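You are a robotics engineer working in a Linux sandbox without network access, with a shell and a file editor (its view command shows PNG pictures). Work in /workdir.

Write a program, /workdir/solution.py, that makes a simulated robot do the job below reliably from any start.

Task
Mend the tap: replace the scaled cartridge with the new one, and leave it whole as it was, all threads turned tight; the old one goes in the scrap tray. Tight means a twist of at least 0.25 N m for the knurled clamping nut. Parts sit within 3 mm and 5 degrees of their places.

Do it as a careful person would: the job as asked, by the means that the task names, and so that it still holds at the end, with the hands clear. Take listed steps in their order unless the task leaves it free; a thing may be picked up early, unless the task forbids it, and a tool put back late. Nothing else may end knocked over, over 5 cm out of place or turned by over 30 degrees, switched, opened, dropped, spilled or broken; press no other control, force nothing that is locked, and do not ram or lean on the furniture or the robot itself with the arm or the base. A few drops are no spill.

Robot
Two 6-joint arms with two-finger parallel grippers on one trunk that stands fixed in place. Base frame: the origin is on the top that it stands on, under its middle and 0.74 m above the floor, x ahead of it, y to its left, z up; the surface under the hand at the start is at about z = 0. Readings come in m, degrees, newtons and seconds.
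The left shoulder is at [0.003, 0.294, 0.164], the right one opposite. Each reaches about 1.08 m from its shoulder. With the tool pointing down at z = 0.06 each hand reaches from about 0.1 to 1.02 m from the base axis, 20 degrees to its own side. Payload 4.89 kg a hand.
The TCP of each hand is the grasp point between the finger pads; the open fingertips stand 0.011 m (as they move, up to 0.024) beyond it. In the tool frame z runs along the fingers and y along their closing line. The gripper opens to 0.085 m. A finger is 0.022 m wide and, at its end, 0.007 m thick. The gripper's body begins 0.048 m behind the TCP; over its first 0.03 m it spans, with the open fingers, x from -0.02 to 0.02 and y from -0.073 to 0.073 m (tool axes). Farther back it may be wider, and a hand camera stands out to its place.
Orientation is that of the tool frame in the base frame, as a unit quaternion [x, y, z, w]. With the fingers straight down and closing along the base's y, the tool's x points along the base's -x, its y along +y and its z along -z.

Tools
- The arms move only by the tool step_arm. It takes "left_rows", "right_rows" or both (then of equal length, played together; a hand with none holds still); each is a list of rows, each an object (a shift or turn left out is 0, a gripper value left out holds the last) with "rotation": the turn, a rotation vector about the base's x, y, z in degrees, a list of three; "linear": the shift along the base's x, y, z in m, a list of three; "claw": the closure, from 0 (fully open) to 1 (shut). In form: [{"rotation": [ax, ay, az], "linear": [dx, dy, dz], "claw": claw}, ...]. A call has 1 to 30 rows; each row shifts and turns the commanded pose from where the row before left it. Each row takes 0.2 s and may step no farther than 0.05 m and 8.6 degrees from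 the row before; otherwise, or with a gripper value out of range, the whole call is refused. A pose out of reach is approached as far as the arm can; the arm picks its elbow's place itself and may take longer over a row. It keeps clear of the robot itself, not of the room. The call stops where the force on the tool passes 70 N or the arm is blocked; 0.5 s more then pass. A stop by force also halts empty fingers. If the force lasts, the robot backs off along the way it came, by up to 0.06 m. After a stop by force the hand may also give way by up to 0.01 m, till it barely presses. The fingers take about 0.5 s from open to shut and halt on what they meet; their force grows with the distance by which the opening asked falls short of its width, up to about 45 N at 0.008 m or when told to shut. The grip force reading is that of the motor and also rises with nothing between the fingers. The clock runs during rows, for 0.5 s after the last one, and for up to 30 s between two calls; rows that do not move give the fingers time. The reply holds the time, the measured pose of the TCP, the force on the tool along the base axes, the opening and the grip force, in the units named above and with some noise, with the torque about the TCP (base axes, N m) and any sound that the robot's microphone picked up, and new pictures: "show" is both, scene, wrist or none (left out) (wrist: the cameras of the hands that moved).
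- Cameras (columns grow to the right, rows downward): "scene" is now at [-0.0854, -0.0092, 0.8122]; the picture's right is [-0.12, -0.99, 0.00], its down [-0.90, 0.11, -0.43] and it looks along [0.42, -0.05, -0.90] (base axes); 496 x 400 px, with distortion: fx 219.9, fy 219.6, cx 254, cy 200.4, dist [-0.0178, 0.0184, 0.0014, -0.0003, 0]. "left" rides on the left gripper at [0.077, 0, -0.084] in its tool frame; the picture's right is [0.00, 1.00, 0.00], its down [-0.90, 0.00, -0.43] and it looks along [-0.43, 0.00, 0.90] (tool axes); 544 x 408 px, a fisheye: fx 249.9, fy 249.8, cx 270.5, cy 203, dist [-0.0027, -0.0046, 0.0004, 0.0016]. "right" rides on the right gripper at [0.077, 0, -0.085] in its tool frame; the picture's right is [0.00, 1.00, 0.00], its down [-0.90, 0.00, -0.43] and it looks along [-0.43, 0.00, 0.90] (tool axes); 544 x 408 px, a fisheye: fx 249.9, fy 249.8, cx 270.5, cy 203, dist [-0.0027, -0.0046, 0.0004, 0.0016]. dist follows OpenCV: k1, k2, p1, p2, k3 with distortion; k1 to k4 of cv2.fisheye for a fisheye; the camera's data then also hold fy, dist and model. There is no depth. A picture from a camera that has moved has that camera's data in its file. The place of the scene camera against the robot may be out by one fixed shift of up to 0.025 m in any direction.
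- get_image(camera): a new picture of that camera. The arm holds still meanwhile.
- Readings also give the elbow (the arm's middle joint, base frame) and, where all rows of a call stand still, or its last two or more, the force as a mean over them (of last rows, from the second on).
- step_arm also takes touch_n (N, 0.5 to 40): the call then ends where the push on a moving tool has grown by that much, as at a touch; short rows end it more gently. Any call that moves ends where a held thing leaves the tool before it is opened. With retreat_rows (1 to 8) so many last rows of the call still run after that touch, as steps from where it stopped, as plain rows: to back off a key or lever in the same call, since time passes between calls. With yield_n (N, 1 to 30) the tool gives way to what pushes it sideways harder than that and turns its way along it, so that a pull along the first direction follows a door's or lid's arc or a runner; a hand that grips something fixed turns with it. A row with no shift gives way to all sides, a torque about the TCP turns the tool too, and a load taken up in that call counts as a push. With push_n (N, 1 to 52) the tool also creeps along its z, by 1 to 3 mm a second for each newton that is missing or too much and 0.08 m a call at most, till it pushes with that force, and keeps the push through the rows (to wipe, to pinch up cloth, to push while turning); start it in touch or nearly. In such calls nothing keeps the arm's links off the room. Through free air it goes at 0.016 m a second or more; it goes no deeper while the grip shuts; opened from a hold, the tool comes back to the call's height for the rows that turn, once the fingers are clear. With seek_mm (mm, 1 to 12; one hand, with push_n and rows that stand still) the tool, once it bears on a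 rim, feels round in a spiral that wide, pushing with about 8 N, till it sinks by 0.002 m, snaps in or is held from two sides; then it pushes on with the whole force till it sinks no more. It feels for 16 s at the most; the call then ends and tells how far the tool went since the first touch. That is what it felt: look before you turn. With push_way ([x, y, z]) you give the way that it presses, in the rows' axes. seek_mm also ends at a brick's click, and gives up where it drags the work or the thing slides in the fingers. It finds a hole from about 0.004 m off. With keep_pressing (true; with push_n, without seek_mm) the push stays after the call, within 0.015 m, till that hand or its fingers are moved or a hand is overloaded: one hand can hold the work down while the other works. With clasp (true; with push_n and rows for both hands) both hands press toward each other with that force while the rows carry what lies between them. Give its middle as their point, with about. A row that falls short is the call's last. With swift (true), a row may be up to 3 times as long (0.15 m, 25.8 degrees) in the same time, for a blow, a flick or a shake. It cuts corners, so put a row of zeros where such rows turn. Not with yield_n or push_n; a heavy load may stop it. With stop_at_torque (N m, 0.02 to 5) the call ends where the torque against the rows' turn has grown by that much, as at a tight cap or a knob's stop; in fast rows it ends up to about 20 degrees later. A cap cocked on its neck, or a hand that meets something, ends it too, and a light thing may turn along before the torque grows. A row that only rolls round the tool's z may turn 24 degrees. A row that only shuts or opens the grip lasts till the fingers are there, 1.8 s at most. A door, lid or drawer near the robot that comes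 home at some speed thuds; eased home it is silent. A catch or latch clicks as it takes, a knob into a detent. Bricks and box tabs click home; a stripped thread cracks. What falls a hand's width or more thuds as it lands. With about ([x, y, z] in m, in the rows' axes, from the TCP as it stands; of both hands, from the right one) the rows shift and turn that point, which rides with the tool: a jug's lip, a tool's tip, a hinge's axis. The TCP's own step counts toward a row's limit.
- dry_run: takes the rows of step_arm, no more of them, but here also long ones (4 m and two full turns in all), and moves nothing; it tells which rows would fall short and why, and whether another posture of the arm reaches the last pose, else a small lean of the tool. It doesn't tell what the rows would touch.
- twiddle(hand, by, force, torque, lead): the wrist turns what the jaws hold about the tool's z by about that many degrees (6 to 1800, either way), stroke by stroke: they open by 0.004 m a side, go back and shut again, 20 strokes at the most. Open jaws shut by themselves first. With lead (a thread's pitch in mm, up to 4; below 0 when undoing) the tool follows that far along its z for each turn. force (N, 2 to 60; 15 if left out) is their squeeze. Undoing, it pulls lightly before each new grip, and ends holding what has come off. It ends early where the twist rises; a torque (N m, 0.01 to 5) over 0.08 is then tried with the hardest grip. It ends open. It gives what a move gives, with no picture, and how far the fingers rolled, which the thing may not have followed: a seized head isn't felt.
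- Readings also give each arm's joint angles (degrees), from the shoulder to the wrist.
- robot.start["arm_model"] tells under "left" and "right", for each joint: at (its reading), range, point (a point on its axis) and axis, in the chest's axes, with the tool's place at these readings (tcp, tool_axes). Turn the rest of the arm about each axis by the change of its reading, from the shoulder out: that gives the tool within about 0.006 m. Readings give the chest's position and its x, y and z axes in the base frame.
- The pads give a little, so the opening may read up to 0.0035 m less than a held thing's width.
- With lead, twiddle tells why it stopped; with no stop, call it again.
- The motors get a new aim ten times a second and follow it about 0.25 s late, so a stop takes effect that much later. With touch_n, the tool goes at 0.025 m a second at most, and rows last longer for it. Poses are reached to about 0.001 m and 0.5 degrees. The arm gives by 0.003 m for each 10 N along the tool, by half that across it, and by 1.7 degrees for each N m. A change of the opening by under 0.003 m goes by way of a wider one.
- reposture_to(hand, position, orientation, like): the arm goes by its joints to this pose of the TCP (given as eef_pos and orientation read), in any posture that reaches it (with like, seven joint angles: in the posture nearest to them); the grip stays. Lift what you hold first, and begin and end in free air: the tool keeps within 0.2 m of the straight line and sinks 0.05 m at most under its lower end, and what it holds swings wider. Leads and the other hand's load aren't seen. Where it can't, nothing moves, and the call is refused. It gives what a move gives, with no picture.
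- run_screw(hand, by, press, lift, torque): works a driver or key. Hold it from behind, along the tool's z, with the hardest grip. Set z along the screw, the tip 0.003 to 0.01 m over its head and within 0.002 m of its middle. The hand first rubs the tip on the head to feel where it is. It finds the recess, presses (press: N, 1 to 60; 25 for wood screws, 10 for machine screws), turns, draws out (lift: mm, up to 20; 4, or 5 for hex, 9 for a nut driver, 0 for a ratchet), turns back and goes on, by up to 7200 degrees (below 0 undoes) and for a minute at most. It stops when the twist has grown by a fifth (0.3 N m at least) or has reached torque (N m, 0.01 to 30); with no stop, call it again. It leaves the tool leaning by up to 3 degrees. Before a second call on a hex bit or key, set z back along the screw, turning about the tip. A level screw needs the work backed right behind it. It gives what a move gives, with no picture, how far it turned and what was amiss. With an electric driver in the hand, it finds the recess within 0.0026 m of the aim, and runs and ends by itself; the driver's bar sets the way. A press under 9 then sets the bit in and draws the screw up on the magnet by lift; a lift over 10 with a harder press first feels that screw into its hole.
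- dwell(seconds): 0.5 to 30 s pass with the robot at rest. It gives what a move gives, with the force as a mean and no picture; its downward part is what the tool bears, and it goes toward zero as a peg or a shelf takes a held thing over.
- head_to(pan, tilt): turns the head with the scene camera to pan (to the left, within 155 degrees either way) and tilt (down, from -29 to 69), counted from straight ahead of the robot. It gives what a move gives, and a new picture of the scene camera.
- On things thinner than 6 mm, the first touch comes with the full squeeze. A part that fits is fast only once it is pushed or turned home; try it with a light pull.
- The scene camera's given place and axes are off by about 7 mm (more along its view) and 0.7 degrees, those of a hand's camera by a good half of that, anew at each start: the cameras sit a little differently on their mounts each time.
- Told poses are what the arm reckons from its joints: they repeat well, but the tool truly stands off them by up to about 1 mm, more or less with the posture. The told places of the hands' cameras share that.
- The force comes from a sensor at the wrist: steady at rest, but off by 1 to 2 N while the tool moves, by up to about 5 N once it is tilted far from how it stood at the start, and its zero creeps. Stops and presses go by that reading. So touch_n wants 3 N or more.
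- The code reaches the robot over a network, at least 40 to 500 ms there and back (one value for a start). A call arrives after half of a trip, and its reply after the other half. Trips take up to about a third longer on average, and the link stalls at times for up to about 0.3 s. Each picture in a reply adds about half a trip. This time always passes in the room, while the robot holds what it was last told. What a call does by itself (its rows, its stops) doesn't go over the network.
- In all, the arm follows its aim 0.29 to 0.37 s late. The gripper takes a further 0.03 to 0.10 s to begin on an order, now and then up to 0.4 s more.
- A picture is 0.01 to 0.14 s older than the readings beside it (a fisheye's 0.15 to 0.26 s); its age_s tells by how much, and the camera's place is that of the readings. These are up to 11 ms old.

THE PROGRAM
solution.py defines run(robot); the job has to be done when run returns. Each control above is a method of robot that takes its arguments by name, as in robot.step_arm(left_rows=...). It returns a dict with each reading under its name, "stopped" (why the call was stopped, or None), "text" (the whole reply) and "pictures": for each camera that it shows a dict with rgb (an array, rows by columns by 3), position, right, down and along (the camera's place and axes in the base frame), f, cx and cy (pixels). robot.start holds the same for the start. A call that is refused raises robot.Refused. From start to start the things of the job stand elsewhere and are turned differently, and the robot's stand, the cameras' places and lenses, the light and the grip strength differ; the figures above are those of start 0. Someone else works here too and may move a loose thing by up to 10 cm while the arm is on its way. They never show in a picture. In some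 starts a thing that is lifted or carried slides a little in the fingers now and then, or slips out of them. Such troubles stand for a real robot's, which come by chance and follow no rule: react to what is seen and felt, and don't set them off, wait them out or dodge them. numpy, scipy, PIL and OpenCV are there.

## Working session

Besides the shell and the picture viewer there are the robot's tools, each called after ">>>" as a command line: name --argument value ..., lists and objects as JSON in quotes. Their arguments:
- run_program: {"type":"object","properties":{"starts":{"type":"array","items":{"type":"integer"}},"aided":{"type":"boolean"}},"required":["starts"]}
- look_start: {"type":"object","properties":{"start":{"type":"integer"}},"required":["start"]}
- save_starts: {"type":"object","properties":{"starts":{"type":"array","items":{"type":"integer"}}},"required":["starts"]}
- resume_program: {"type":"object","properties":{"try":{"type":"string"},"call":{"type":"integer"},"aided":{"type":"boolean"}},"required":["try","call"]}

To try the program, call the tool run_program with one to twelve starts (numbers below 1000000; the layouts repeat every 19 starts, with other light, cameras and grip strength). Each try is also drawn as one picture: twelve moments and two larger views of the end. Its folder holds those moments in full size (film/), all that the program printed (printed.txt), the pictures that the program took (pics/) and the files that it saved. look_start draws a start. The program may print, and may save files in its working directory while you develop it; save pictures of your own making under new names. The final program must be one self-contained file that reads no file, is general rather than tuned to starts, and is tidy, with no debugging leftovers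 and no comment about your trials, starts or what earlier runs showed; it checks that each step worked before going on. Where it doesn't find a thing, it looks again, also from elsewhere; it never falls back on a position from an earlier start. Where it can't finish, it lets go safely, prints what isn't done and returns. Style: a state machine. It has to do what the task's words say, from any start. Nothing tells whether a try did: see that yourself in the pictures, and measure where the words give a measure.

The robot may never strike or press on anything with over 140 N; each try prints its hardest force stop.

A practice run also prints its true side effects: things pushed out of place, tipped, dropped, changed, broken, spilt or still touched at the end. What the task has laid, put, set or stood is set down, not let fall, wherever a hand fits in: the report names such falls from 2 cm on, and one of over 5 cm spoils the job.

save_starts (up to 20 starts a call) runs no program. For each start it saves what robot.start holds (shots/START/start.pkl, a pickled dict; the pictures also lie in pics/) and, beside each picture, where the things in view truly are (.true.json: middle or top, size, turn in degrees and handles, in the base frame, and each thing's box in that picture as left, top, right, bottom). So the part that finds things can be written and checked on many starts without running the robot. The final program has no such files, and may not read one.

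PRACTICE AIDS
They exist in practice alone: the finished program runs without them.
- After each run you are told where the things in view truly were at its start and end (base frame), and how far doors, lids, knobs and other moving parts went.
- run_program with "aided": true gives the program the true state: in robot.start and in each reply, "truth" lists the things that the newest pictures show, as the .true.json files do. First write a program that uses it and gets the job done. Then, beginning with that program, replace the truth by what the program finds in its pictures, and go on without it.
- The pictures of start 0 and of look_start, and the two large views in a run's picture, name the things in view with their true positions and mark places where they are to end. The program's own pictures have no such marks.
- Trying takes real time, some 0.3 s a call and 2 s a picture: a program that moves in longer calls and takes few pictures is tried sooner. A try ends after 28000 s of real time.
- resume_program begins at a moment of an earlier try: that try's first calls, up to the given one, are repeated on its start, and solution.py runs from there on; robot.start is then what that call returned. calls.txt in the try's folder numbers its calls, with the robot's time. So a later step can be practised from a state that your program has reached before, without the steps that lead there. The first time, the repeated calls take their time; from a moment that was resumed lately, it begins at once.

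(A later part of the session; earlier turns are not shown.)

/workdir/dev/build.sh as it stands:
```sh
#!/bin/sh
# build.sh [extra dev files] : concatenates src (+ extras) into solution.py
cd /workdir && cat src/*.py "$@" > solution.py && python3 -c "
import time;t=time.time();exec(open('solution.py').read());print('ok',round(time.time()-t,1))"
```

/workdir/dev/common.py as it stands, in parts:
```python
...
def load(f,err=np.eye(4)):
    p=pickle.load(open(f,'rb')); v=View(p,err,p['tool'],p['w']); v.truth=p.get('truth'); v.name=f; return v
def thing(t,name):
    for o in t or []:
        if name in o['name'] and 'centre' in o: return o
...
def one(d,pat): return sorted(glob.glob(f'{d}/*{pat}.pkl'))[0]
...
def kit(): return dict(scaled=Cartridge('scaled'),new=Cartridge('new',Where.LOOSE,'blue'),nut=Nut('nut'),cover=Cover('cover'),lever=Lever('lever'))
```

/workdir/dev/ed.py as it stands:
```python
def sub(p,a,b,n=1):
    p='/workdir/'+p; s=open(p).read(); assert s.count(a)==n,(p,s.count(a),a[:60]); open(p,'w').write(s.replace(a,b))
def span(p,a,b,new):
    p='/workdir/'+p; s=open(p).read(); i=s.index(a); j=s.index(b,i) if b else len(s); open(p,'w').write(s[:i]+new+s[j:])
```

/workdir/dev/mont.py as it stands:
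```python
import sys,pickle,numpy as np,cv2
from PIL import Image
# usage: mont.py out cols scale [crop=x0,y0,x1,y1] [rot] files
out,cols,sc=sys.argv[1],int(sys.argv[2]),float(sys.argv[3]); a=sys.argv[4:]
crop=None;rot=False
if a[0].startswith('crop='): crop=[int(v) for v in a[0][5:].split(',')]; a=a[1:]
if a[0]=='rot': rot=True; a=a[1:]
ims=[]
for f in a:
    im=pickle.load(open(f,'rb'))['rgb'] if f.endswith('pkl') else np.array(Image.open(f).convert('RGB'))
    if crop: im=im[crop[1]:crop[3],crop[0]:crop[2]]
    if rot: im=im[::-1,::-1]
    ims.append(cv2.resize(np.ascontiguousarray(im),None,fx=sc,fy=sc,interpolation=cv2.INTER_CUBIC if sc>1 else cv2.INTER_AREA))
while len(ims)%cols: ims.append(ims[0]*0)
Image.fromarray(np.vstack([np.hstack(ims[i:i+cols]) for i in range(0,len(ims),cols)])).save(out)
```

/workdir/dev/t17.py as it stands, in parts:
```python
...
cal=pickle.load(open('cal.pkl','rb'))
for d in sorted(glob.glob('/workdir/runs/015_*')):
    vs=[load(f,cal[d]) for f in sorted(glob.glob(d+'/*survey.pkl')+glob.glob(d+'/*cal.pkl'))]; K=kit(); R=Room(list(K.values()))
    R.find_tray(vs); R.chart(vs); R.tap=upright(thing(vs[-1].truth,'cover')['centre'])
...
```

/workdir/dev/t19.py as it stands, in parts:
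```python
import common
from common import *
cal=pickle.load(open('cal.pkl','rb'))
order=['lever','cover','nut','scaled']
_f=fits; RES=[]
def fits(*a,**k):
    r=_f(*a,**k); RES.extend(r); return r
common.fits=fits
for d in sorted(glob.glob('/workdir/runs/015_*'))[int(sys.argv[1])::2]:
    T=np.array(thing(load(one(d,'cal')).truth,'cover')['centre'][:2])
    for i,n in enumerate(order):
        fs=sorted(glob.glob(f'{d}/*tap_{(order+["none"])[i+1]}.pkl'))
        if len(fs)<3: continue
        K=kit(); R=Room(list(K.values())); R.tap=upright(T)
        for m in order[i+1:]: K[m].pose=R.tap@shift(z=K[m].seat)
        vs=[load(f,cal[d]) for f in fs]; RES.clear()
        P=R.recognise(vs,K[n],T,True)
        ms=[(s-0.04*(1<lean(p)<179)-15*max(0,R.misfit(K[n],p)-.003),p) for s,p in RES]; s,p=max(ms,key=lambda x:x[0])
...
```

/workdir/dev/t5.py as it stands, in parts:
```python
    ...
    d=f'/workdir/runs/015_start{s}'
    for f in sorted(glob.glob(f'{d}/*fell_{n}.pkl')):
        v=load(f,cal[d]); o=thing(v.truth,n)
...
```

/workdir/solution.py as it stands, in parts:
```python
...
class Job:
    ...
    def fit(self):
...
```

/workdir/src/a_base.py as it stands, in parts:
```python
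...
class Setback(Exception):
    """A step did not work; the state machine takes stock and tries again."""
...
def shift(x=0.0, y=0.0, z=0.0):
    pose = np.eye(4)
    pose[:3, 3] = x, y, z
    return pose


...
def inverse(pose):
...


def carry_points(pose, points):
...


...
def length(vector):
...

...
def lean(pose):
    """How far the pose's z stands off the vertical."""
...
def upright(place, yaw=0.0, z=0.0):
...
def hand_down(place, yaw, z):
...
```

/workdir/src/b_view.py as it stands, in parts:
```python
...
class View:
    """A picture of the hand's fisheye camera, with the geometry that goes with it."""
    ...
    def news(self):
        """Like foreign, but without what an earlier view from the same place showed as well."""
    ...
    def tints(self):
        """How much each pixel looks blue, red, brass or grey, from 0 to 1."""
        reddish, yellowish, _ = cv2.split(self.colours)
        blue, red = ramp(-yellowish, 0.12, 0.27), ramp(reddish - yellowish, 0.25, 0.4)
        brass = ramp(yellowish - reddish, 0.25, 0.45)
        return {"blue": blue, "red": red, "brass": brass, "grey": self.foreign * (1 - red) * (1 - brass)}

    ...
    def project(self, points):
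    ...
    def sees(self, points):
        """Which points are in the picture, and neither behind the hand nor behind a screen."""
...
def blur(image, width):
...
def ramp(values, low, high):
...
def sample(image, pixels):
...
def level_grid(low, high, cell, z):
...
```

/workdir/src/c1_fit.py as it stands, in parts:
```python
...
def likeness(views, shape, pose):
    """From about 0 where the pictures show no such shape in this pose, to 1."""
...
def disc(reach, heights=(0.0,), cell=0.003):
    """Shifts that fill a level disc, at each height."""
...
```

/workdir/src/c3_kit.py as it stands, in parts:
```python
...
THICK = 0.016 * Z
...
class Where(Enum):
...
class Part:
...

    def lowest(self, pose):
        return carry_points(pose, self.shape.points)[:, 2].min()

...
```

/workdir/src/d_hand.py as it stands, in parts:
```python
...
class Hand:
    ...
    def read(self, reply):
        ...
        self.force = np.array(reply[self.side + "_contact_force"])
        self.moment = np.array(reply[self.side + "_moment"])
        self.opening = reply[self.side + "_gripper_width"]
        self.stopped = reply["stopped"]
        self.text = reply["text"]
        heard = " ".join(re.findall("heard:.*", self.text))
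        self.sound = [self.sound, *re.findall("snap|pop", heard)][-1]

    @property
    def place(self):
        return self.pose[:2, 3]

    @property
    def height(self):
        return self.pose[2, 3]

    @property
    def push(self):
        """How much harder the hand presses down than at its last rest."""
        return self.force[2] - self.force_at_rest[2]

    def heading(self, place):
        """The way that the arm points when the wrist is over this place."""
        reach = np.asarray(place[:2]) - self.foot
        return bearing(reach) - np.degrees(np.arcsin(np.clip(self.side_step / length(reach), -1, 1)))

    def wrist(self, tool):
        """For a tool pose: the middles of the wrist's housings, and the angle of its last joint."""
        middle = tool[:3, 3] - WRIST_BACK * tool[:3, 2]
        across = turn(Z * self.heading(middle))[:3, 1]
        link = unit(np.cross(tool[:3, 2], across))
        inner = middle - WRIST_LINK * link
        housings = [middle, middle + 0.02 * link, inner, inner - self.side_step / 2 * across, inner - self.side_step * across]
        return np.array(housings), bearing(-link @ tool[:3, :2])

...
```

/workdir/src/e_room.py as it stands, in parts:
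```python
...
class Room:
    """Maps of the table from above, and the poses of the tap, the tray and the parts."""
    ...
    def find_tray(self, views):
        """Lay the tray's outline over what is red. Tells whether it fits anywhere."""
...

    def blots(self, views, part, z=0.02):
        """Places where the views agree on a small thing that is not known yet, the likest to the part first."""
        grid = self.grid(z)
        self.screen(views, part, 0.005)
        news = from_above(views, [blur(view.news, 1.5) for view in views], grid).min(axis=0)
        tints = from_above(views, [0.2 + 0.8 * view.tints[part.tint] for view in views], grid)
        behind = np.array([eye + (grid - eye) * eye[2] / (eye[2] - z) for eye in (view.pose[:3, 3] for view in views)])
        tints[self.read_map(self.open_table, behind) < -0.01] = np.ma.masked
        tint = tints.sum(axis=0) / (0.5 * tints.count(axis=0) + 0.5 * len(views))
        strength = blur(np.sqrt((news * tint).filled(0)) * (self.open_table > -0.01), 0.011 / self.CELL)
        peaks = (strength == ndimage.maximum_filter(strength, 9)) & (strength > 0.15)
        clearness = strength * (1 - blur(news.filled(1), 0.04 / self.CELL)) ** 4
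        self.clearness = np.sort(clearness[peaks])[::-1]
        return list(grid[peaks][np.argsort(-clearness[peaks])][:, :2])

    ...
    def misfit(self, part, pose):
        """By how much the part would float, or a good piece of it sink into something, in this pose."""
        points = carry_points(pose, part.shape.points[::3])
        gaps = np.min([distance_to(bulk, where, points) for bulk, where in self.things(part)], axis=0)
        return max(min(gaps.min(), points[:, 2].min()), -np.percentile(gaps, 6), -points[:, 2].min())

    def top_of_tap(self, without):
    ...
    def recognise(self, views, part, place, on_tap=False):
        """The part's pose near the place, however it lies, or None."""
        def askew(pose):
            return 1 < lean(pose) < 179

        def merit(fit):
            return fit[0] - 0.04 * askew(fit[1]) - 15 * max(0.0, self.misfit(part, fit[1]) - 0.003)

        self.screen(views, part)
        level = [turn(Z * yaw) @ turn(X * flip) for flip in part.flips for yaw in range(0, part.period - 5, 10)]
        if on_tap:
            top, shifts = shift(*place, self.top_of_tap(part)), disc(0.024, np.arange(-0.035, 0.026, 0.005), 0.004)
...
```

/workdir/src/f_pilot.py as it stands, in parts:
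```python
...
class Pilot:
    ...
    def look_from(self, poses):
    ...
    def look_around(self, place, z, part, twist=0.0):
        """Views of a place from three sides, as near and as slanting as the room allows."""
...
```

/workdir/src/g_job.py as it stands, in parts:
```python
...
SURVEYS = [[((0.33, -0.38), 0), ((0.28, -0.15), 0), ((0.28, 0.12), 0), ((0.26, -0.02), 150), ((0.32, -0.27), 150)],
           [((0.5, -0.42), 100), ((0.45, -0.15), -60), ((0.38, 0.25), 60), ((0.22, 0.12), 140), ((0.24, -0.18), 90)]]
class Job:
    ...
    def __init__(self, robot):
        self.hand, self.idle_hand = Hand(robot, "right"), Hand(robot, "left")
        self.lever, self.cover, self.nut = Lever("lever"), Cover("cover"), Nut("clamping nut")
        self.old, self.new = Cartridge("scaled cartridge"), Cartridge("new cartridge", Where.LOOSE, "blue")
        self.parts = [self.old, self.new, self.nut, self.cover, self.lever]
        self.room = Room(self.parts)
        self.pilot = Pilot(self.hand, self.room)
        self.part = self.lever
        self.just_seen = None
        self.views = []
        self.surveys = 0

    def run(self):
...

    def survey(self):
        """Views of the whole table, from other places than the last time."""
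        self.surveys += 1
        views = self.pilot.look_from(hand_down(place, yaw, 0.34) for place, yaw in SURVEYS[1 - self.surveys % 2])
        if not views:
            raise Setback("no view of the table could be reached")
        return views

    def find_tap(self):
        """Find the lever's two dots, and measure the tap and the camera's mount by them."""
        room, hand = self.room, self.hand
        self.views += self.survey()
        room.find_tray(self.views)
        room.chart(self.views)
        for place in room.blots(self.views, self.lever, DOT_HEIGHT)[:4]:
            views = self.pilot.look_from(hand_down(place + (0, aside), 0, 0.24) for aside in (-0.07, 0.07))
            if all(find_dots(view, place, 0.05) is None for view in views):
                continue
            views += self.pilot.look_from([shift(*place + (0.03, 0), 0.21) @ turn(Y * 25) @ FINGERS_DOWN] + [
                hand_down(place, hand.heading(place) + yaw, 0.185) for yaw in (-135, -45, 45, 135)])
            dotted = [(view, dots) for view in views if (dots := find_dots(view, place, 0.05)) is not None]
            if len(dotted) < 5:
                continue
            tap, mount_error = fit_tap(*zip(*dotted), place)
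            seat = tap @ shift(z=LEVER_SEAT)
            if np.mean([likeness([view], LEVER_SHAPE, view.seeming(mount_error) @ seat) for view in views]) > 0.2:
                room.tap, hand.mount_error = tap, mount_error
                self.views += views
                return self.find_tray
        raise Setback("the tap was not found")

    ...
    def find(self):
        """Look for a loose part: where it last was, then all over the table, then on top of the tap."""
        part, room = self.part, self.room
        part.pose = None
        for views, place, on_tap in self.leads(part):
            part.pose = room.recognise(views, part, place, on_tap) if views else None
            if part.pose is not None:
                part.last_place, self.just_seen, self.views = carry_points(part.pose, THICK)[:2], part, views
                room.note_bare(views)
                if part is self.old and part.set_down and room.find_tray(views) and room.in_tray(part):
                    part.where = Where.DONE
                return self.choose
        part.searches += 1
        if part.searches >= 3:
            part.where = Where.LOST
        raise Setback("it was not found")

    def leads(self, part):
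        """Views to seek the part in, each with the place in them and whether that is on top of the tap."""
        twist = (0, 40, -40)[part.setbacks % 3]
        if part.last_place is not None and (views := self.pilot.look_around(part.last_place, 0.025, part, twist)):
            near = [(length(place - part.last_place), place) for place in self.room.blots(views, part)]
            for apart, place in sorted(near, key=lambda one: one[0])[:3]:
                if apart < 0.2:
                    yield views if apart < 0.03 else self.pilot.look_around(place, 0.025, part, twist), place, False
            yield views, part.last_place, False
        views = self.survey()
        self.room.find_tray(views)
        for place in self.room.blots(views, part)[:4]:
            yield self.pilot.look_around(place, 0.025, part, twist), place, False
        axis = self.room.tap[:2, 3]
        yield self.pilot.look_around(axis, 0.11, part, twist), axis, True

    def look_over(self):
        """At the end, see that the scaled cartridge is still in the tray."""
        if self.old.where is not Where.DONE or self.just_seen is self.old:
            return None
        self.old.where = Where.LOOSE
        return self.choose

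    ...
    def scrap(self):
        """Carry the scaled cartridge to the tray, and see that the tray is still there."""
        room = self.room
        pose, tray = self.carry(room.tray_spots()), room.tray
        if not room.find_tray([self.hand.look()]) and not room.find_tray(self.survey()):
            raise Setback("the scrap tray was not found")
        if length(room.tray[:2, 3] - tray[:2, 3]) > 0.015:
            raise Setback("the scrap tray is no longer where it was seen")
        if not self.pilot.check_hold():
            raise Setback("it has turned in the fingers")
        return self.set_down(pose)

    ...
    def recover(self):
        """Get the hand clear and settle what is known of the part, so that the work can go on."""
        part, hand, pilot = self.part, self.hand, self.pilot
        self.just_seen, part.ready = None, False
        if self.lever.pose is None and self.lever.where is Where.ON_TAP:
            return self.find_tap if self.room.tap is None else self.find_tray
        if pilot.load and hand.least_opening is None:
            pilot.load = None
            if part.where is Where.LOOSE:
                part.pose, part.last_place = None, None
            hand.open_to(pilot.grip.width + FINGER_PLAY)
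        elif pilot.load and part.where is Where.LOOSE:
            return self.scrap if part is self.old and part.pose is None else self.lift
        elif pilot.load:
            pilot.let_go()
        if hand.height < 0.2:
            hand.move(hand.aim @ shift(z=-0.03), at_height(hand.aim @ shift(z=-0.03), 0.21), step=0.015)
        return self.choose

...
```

```bash
cd /workdir/dev && cat > t20.py <<'E'
import common
from common import *
cal=pickle.load(open('cal.pkl','rb'))
_f=fits; RES=[]
def fits(*a,**k):
    r=_f(*a,**k); RES.extend(r); return r
common.fits=fits
rng=np.random.default_rng(0); out={}
def tint(vs,part,P,t):
    pts=carry_points(P,THICK+0.8*(part.shape.points[::5]-THICK))
    vals=[sample(v.tints[t],v.project(pts))[v.sees(pts)] for v in vs]
    return np.concatenate(vals).mean()
for d in sorted(glob.glob('/workdir/runs/015_*'))[int(sys.argv[1])::2]:
    T=np.array(thing(load(one(d,'cal')).truth,'cover')['centre'][:2])
    sv=[load(f,cal[d]) for f in sorted(glob.glob(d+'/*survey.pkl'))]
    for n in kit():
        fs=sorted(glob.glob(f'{d}/*fell_{n}.pkl'))
        if len(fs)<3: continue
        K=kit(); R=Room(list(K.values())); R.tap=upright(T); R.find_tray(sv)
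        order=['lever','cover','nut','scaled','new']
        for m in order[order.index(n)+1:4]: K[m].pose=R.tap@shift(z=K[m].seat)
        vs=[load(f,cal[d]) for f in fs]; o=[thing(v.truth,n) for v in vs if thing(v.truth,n)][0]; c=np.array(o['centre']); RES.clear()
        ot=c[2]>0.08; p=T if ot else c[:2]+rng.normal(0,0.005,2); t=time.time()
        if n=='lever' and not ot:
            R.open_table+=1; b=[q for q in R.blots(vs,K[n]) if length(q-c[:2])<.07]; p=b[0] if b else p
        P=R.recognise(vs,K[n],p,ot); t=time.time()-t
        if P is None: print(d[-7:],n,None,o,p,max(s for s,_ in RES)); continue
        out[d,n]=P
        print(d[-7:],n,int(ot),f"true {o['tilt']} got {lean(P):.0f} like {likeness(vs,K[n].shape,P):.2f} mis {R.misfit(K[n],P)*1000:.1f} err {((carry_points(P,K[n].shape.middle)-c)*1000).round(0)}",' '.join(f'{k} {tint(vs,K[n],P,k):.2f}' for k in ('blue','brass','grey')),f't{t:.0f}',flush=True)
pickle.dump(out,open(f'fell{sys.argv[1]}.pkl','wb'))
E
(python3 t20.py 0 > o0.txt & python3 t20.py 1 > o1.txt; wait); cat o0.txt o1.txt | sort -k2,2
```

```text
_start1 cover 0 true 180 got 180 like 0.43 mis 0.0 err [-0.  1.  0.] blue 0.00 brass 0.00 grey 0.97 t0
_start2 cover 0 true 0 got 0 like 0.50 mis 0.0 err [ 1. -0.  0.] blue 0.00 brass 0.00 grey 1.00 t0
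_start3 cover 0 true 0 got 0 like 0.48 mis 0.0 err [ 1. -1.  0.] blue 0.00 brass 0.00 grey 1.00 t0
_start5 cover 0 true 0 got 0 like 0.48 mis 0.0 err [-0. -0.  0.] blue 0.00 brass 0.00 grey 1.00 t0
_start7 cover 0 true 180 got 180 like 0.41 mis 0.0 err [-0.  0.  0.] blue 0.00 brass 0.00 grey 0.99 t0
_start8 cover 0 true 5 got 180 like 0.34 mis 0.0 err [  0.  -0. -14.] blue 0.00 brass 0.00 grey 0.99 t2
start10 cover 0 true 180 got 180 like 0.40 mis 0.0 err [ 1. -0.  0.] blue 0.00 brass 0.00 grey 0.93 t2
start12 cover 0 true 0 got 0 like 0.51 mis 0.0 err [0. 0. 0.] blue 0.00 brass 0.00 grey 1.00 t0
start13 cover 1 true 42 got 42 like 0.46 mis -0.2 err [0. 0. 1.] blue 0.00 brass 0.04 grey 0.91 t2
start16 cover 0 true 0 got 0 like 0.42 mis 0.0 err [0. 0. 0.] blue 0.00 brass 0.00 grey 0.98 t0
start17 cover 0 true 180 got 180 like 0.38 mis 0.0 err [1. 1. 0.] blue 0.00 brass 0.00 grey 0.96 t2
_start1 lever 0 true 0 got 0 like 0.46 mis 0.0 err [-1.  0. -1.] blue 0.03 brass 0.00 grey 0.97 t1
_start2 lever 0 true 174 got 174 like 0.54 mis 2.6 err [ 0.  1. -1.] blue 0.00 brass 0.00 grey 0.98 t15
_start3 lever 0 true 174 got 171 like 0.49 mis 4.2 err [ 0.  1. -0.] blue 0.00 brass 0.00 grey 0.99 t15
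_start5 lever 0 true 0 got 0 like 0.43 mis 0.0 err [ 0. -0. -1.] blue 0.03 brass 0.00 grey 0.97 t1
_start7 lever 0 true 0 got 0 like 0.44 mis 0.0 err [-0. -0. -1.] blue 0.03 brass 0.00 grey 0.98 t1
_start8 lever 0 true 0 got 0 like 0.45 mis 0.0 err [ 0. -0. -1.] blue 0.03 brass 0.00 grey 0.98 t1
_start9 lever 0 true 0 got 0 like 0.50 mis 0.0 err [-1. -0. -1.] blue 0.01 brass 0.00 grey 1.00 t1
start10 lever 0 true 0 got 0 like 0.44 mis 0.0 err [-1. -1. -1.] blue 0.03 brass 0.00 grey 0.98 t1
start12 lever 0 true 0 got 0 like 0.45 mis 0.0 err [ 1. -1. -1.] blue 0.03 brass 0.00 grey 0.96 t1
start13 lever 0 true 0 got 0 like 0.42 mis 0.0 err [ 0.  1. -1.] blue 0.02 brass 0.00 grey 0.98 t1
start16 lever 0 true 8 got 0 like 0.35 mis 0.0 err [-0. -2.  1.] blue 0.02 brass 0.00 grey 0.93 t15
start17 lever 0 true 174 got 174 like 0.41 mis 2.7 err [ 0.  0. -2.] blue 0.00 brass 0.00 grey 0.91 t15
_start1 new 0 true 0 got 0 like 0.47 mis 0.0 err [ 0.  2. -1.] blue 0.77 brass 0.00 grey 1.00 t1
_start2 new 0 true 90 got 90 like 0.42 mis 0.5 err [ 1.  1. -1.] blue 0.98 brass 0.00 grey 1.00 t2
_start3 new 0 true 0 got 0 like 0.46 mis 0.0 err [ 1.  0. -1.] blue 0.72 brass 0.00 grey 1.00 t1
_start8 new 0 true 0 got 0 like 0.43 mis 0.0 err [ 0.  0. -1.] blue 0.70 brass 0.00 grey 0.93 t1
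start10 new 0 true 0 got 0 like 0.40 mis 0.0 err [ 0. -0. -1.] blue 0.68 brass 0.00 grey 1.00 t2
start16 new 0 true 0 got 0 like 0.44 mis 0.0 err [ 0. -0. -1.] blue 0.64 brass 0.00 grey 0.99 t1
_start1 nut 0 true 180 got 180 like 0.46 mis 0.0 err [-0.  2. -0.] blue 0.00 brass 0.61 grey 0.22 t0
_start2 nut 0 true 0 got 0 like 0.58 mis 0.0 err [ 1.  1. -0.] blue 0.00 brass 0.64 grey 0.32 t0
_start3 nut 0 true 0 got 0 like 0.57 mis 0.0 err [ 0. -0. -0.] blue 0.00 brass 0.59 grey 0.38 t0
_start5 nut 0 true 0 got 0 like 0.59 mis 0.0 err [ 0. -1. -0.] blue 0.00 brass 0.59 grey 0.37 t0
_start7 nut 0 true 0 got 0 like 0.60 mis 0.0 err [-0. -0. -0.] blue 0.00 brass 0.60 grey 0.37 t0
_start8 nut 0 true 26 got 17 like 0.46 mis -0.3 err [ 0. -1. -2.] blue 0.00 brass 0.88 grey 0.12 t2
start10 nut 0 true 180 got 180 like 0.48 mis 0.0 err [ 1.  0. -0.] blue 0.00 brass 0.77 grey 0.16 t0
start12 nut 0 true 0 got 0 like 0.60 mis 0.0 err [ 1.  0. -0.] blue 0.00 brass 0.71 grey 0.27 t0
start16 nut 0 true 0 got 0 like 0.54 mis 0.0 err [ 1.  0. -0.] blue 0.00 brass 0.58 grey 0.39 t0
start17 nut 1 true 18 got 17 like 0.49 mis 0.3 err [-0.  1. -1.] blue 0.00 brass 0.89 grey 0.09 t2
_start1 scaled 0 true 48 got 48 like 0.38 mis 0.2 err [-0. -0. -0.] blue 0.00 brass 0.00 grey 1.00 t2
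_start2 scaled 0 true 90 got 89 like 0.38 mis 1.1 err [ 1.  1. -1.] blue 0.00 brass 0.00 grey 1.00 t2
_start3 scaled 0 true 0 got 0 like 0.38 mis 0.0 err [ 0. -1. -1.] blue 0.00 brass 0.00 grey 0.99 t2
_start5 scaled 0 true 0 got 0 like 0.36 mis 0.0 err [-1. -1. -1.] blue 0.00 brass 0.00 grey 0.99 t2
_start7 scaled 1 true 0 got 0 like 0.35 mis -1.3 err [ 0. -0. -2.] blue 0.00 brass 0.00 grey 0.99 t2
_start8 scaled 0 true 0 got 0 like 0.36 mis 0.0 err [ 0. -0. -1.] blue 0.00 brass 0.00 grey 1.00 t2
start10 scaled 0 true 0 got 0 like 0.37 mis 0.0 err [ 1. -1. -1.] blue 0.00 brass 0.00 grey 0.99 t2
start16 scaled 0 true 84 got 84 like 0.40 mis 0.7 err [ 1.  0. -2.] blue 0.00 brass 0.00 grey 1.00 t2
```

```bash
cd /workdir && python3 - <<'E'
exec(open('dev/ed.py').read())
sub('src/b_view.py','''        return {"blue": blue, "red": red, "brass": brass, "grey": self.foreign * (1 - red) * (1 - brass)}''',
'''        return {"blue": blue, "red": red, "brass": brass, "grey": self.foreign * (1 - blue) * (1 - red) * (1 - brass)}''')
sub('src/e_room.py','''        return max(min(gaps.min(), points[:, 2].min()), -np.percentile(gaps, 6), -points[:, 2].min())
''','''        thick = carry_points(inverse(self.tap) @ pose, THICK) - THICK
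        below_seat = 2 * (part.seat - thick[2]) * (length(thick[:2]) < 0.015)
        return max(min(gaps.min(), points[:, 2].min()), -np.percentile(gaps, 6), -points[:, 2].min(), below_seat)
''')
sub('src/e_room.py','''        def askew(pose):
            return 1 < lean(pose) < 179

        def merit(fit):
            return fit[0] - 0.04 * askew(fit[1]) - 15 * max(0.0, self.misfit(part, fit[1]) - 0.003)
''','''        def merit(fit):
            score, pose = fit
            doubts = [0.04 * (1 < lean(pose) < 179), 15 * (self.misfit(part, pose) - 0.003),
                      3 * (0.45 - part.tint_shown(views, pose))]
            return score - np.maximum(doubts, 0).sum()
''')
sub('src/c3_kit.py','''    def lowest(self, pose):''','''    def tint_shown(self, views, pose):
        """How much of the part's own tint the views show where it would be, from 0 to 1."""
        points = carry_points(pose, THICK + 0.8 * (self.shape.points[::5] - THICK))
        shown = np.concatenate([sample(view.tints[self.tint], view.project(points))[view.sees(points)] for view in views])
        return shown.sum() / (len(shown) + 1)

    def lowest(self, pose):''')
E
cd dev; (python3 t20.py 0 > o0.txt & python3 t20.py 1 > o1.txt; wait); cat o0.txt o1.txt | sort -k2,2 | grep -c None;  (python3 t19.py 0 > o0.txt & python3 t19.py 1 > o1.txt; wait); cat o0.txt o1.txt | grep True
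```

```text
0
```

>>> save_starts --starts '[100,101,102,103,104,105,106,107,108,109,110,111,112,113,114,115,116,117,118,119]'

```text
shots/100: start.pkl, pics/000_scene.true.json, pics/000_right.true.json, pics/000_left.true.json
shots/101: start.pkl, pics/000_scene.true.json, pics/000_right.true.json, pics/000_left.true.json
shots/102: start.pkl, pics/000_scene.true.json, pics/000_right.true.json, pics/000_left.true.json
shots/103: start.pkl, pics/000_scene.true.json, pics/000_right.true.json, pics/000_left.true.json
shots/104: start.pkl, pics/000_scene.true.json, pics/000_right.true.json, pics/000_left.true.json
shots/105: start.pkl, pics/000_scene.true.json, pics/000_right.true.json, pics/000_left.true.json
shots/106: start.pkl, pics/000_scene.true.json, pics/000_right.true.json, pics/000_left.true.json
shots/107: start.pkl, pics/000_scene.true.json, pics/000_right.true.json, pics/000_left.true.json
shots/108: start.pkl, pics/000_scene.true.json, pics/000_right.true.json, pics/000_left.true.json
shots/109: start.pkl, pics/000_scene.true.json, pics/000_right.true.json, pics/000_left.true.json
shots/110: start.pkl, pics/000_scene.true.json, pics/000_right.true.json, pics/000_left.true.json
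shots/111: start.pkl, pics/000_scene.true.json, pics/000_right.true.json, pics/000_left.true.json
shots/112: start.pkl, pics/000_scene.true.json, pics/000_right.true.json, pics/000_left.true.json
shots/113: start.pkl, pics/000_scene.true.json, pics/000_right.true.json, pics/000_left.true.json
shots/114: start.pkl, pics/000_scene.true.json, pics/000_right.true.json, pics/000_left.true.json
shots/115: start.pkl, pics/000_scene.true.json, pics/000_right.true.json, pics/000_left.true.json
shots/116: start.pkl, pics/000_scene.true.json, pics/000_right.true.json, pics/000_left.true.json
shots/117: start.pkl, pics/000_scene.true.json, pics/000_right.true.json, pics/000_left.true.json
shots/118: start.pkl, pics/000_scene.true.json, pics/000_right.true.json, pics/000_left.true.json
shots/119: start.pkl, pics/000_scene.true.json, pics/000_right.true.json, pics/000_left.true.json
```

```bash
cd /workdir && python3 dev/mont.py v1.png 5 0.6 shots/1[01][0-9]/pics/000_right.png && cat shots/100/pics/000_right.true.json | head -c 1500
```

```text
{"time_s": 0.0, "things": [{"name": "new cartridge", "centre": [0.343, 0.006, 0.035], "size": [0.041, 0.035, 0.07], "yaw": -42.0, "tilt": 0, "foot_top_z": [0.0, 0.07], "box": [387, 55, 418, 79]}, {"name": "chrome tap cover", "centre": [0.235, -0.1, 0.094], "size": [0.056, 0.056, 0.028], "yaw": -90.0, "tilt": 0, "foot_top_z": [0.08, 0.109], "box": [342, -21, 387, 19]}, {"name": "spare tap lever", "centre": [0.272, -0.1, 0.13], "size": [0.046, 0.12, 0.04], "yaw": -90.0, "tilt": 0, "foot_top_z": [0.11, 0.151], "box": [350, -27, 405, 48]}, {"name": "scrap tray", "top": [0.226, 0.182, 0.004], "size": [0.128, 0.098], "yaw": -66.0}, {"name": "tap leaflet", "centre": [0.548, 0.152, 0.133], "size": [0.42, 0.193, 0.265], "yaw": -89.0, "tilt": 0, "foot_top_z":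 [0.0, 0.265], "box": [354, 112, 550, 256]}]}
```

View /workdir/v1.png

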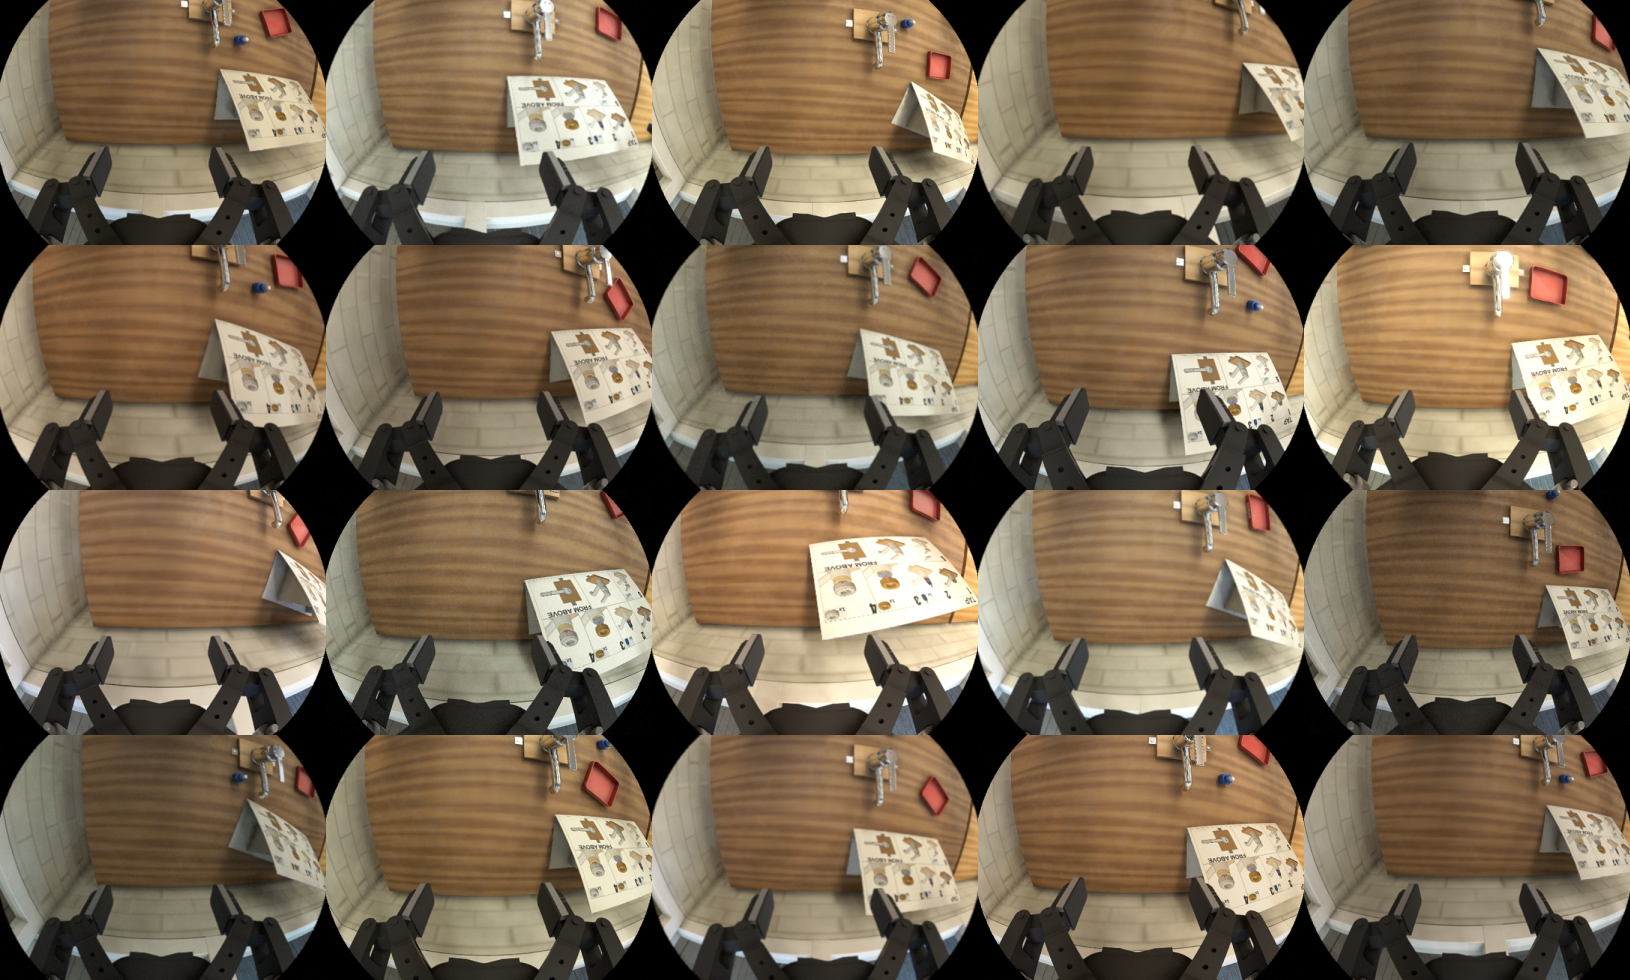

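```bash
cd /workdir/dev && cat > t21.py <<'E'
from common import *
for s in sys.argv[1:]:
    st=pickle.load(open(f'/workdir/shots/{s}/start.pkl','rb'))
    tool=shift(*st['right_eef_pos']); tool[:3,:3]=Rotation.from_quat(st['right_orientation']).as_matrix()
    v=View(st['pictures']['right'],np.eye(4),tool,0.085)
    import json; T=json.load(open(f'/workdir/shots/{s}/pics/000_right.true.json'))['things']
    g=level_grid((0.35,-0.5),(0.6,-0.25),0.005,0).reshape(-1,3); g=g[v.sees(g)]
    def at(p): 
        p=p[v.sees(p)]
        return '-' if not len(p) else f"{np.median(sample(v.colours,v.project(p)),axis=0).round(2)} "+' '.join(f"{k[:2]}{sample(t,v.project(p)).mean():.2f}" for k,t in v.tints.items())
    tr=[o for o in T if 'tray' in o['name']]; n=thing(T,'new')
    print(s,'wood',at(g),'| tray',at(np.array(tr[0]['top'])+disc(0.03)+[0,0,.02]) if tr else '-','| new',at(np.array(n['centre'])+disc(0.008)-[0,0,.012]) if n else '-')
E
python3 t21.py $(seq 100 119)
```

```text
100 wood [0.26 0.35 4.6 ] bl0.00 re0.00 br0.00 gr0.00 | tray [0.71 0.17 4.77] bl0.00 re1.00 br0.00 gr0.00 | new [-0.32 -0.44  4.21] bl0.97 re0.00 br0.00 gr0.03
101 wood [0.21 0.31 4.81] bl0.00 re0.00 br0.00 gr0.00 | tray [0.54 0.08 5.04] bl0.00 re1.00 br0.00 gr0.00 | new -
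102 wood [0.26 0.38 4.78] bl0.00 re0.00 br0.00 gr0.00 | tray [0.61 0.17 5.06] bl0.00 re1.00 br0.00 gr0.00 | new [-0.22 -0.36  4.28] bl0.98 re0.00 br0.00 gr0.02
103 wood [0.26 0.36 4.68] bl0.00 re0.00 br0.00 gr0.00 | tray - | new -
104 wood [0.23 0.32 4.62] bl0.00 re0.00 br0.00 gr0.00 | tray - | new -
105 wood [0.3  0.37 4.64] bl0.00 re0.00 br0.00 gr0.00 | tray [0.56 0.12 4.89] bl0.00 re0.99 br0.00 gr0.01 | new [-0.32 -0.45  3.99] bl1.00 re0.00 br0.00 gr0.00
106 wood [0.27 0.34 4.61] bl0.00 re0.00 br0.00 gr0.00 | tray [0.61 0.13 4.88] bl0.00 re1.00 br0.00 gr0.00 | new -
107 wood [0.24 0.34 4.63] bl0.00 re0.00 br0.00 gr0.00 | tray [0.55 0.11 4.94] bl0.00 re1.00 br0.00 gr0.00 | new -
108 wood [0.24 0.32 4.75] bl0.00 re0.00 br0.00 gr0.00 | tray [0.7  0.12 4.94] bl0.00 re1.00 br0.00 gr0.00 | new [-0.22 -0.37  4.14] bl0.98 re0.00 br0.00 gr0.02
109 wood [0.25 0.39 4.96] bl0.00 re0.00 br0.00 gr0.00 | tray [0.62 0.18 5.08] bl0.00 re0.95 br0.00 gr0.05 | new -
110 wood [0.24 0.26 4.83] bl0.00 re0.00 br0.00 gr0.00 | tray - | new -
111 wood [0.22 0.33 4.66] bl0.00 re0.00 br0.00 gr0.00 | tray - | new -
112 wood [0.29 0.38 4.83] bl0.00 re0.00 br0.00 gr0.00 | tray [0.4  0.12 5.1 ] bl0.00 re0.31 br0.00 gr0.69 | new -
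113 wood [0.22 0.3  4.86] bl0.00 re0.00 br0.00 gr0.00 | tray [0.62 0.13 4.95] bl0.00 re1.00 br0.00 gr0.00 | new -
114 wood [0.24 0.32 4.54] bl0.00 re0.00 br0.00 gr0.00 | tray [0.69 0.13 4.68] bl0.00 re1.00 br0.00 gr0.00 | new [-0.24 -0.37  4.12] bl0.90 re0.00 br0.00 gr0.10
115 wood [0.2  0.29 4.46] bl0.00 re0.00 br0.00 gr0.00 | tray - | new [-0.26 -0.39  4.17] bl0.97 re0.00 br0.00 gr0.03
116 wood [0.25 0.38 4.65] bl0.00 re0.00 br0.00 gr0.00 | tray [0.59 0.15 4.94] bl0.00 re1.00 br0.00 gr0.00 | new [-0.17 -0.34  4.24] bl0.94 re0.00 br0.00 gr0.06
117 wood [0.25 0.3  4.71] bl0.00 re0.00 br0.00 gr0.00 | tray [0.66 0.14 4.89] bl0.00 re1.00 br0.00 gr0.00 | new -
118 wood [0.28 0.35 4.72] bl0.00 re0.00 br0.00 gr0.00 | tray [0.77 0.19 4.87] bl0.00 re1.00 br0.00 gr0.00 | new [-0.31 -0.45  4.35] bl0.95 re0.00 br0.00 gr0.05
119 wood [0.27 0.33 4.53] bl0.00 re0.00 br0.00 gr0.00 | tray [0.69 0.12 4.79] bl0.00 re1.00 br0.00 gr0.00 | new [-0.32 -0.45  4.08] bl1.00 re0.00 br0.00 gr0.00
```

```bash
cd /workdir && python3 - <<'E'
exec(open('dev/ed.py').read())
sub('src/b_view.py','''        blue, red = ramp(-yellowish, 0.12, 0.27), ramp(reddish - yellowish, 0.25, 0.4)
        brass = ramp(yellowish - reddish, 0.25, 0.45)
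''','''        blue, brass = ramp(-yellowish, 0.12, 0.27), ramp(yellowish - reddish, 0.25, 0.45)
        red = ramp(reddish - np.maximum(yellowish, 0), 0.13, 0.25)
''')
sub('src/e_room.py','def blots(self, views, part, z=0.02):','def blots(self, views, part, z=0.02, least=0.0):')
sub('src/e_room.py','''        peaks = (strength == ndimage.maximum_filter(strength, 9)) & (strength > 0.15)
        clearness = strength * (1 - blur(news.filled(1), 0.04 / self.CELL)) ** 4
        self.clearness = np.sort(clearness[peaks])[::-1]
''','''        clearness = strength * (1 - blur(news.filled(1), 0.04 / self.CELL)) ** 4
        peaks = (strength == ndimage.maximum_filter(strength, 9)) & (strength > 0.15) & (clearness >= least)
''')
span('src/g_job.py','    def survey(self):','    def find_tap','''    @property
    def untouched(self):
        return self.lever.pose is None and self.lever.where is Where.ON_TAP

    def survey(self, tries):
        """Views of the whole table, from other places at every other try."""
        views = []
        for station in SURVEYS[tries % 2]:
            for view in self.pilot.look_from([hand_down(*station, 0.34)]):
                if self.untouched:
                    self.first_views[station] = view
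                else:
                    view.earlier = self.first_views.get(station)
                views.append(view)
        if not views:
            raise Setback("no view of the table could be reached")
        return views

''')
sub('src/g_job.py','''        self.views = []
        self.surveys = 0
''','''        self.views, self.first_views = [], {}
''')
sub('src/g_job.py','''        self.views += self.survey()
        room.find_tray''','''        self.views += self.survey(self.part.setbacks)
        room.find_tray''')
sub('src/g_job.py','''            self.views += self.survey()
''','''            self.views += self.survey(self.part.setbacks + 1)
''')
sub('src/g_job.py','room.find_tray(self.survey())','room.find_tray(self.survey(self.part.setbacks))')
sub('src/g_job.py','''        if self.lever.pose is None and self.lever.where is Where.ON_TAP:
            return self.find_tap''','''        if self.untouched:
            return self.find_tap''')
span('src/g_job.py','''        views = self.survey()
        self.room.find_tray(views)''','    def look_over','''        views = self.survey(part.searches)
        self.room.find_tray(views)
        clear, others = (self.room.blots(views, part, least=least) for least in (0.2, 0.0))
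        axis = self.room.tap[:2, 3]
        for place in clear[:2] + [axis] + others[len(clear[:2]):4]:
            if length(place - axis) < 0.6:
                yield self.pilot.look_around(place, 0.11 if place is axis else 0.025, part, twist), place, place is axis

''')
sub('src/g_job.py','where it last was, then all over the table, then on top of the tap.','where it last was, then all over the table and on top of the tap.')
E
dev/build.sh dev/trace.py
```

```text
ok 1.3
```

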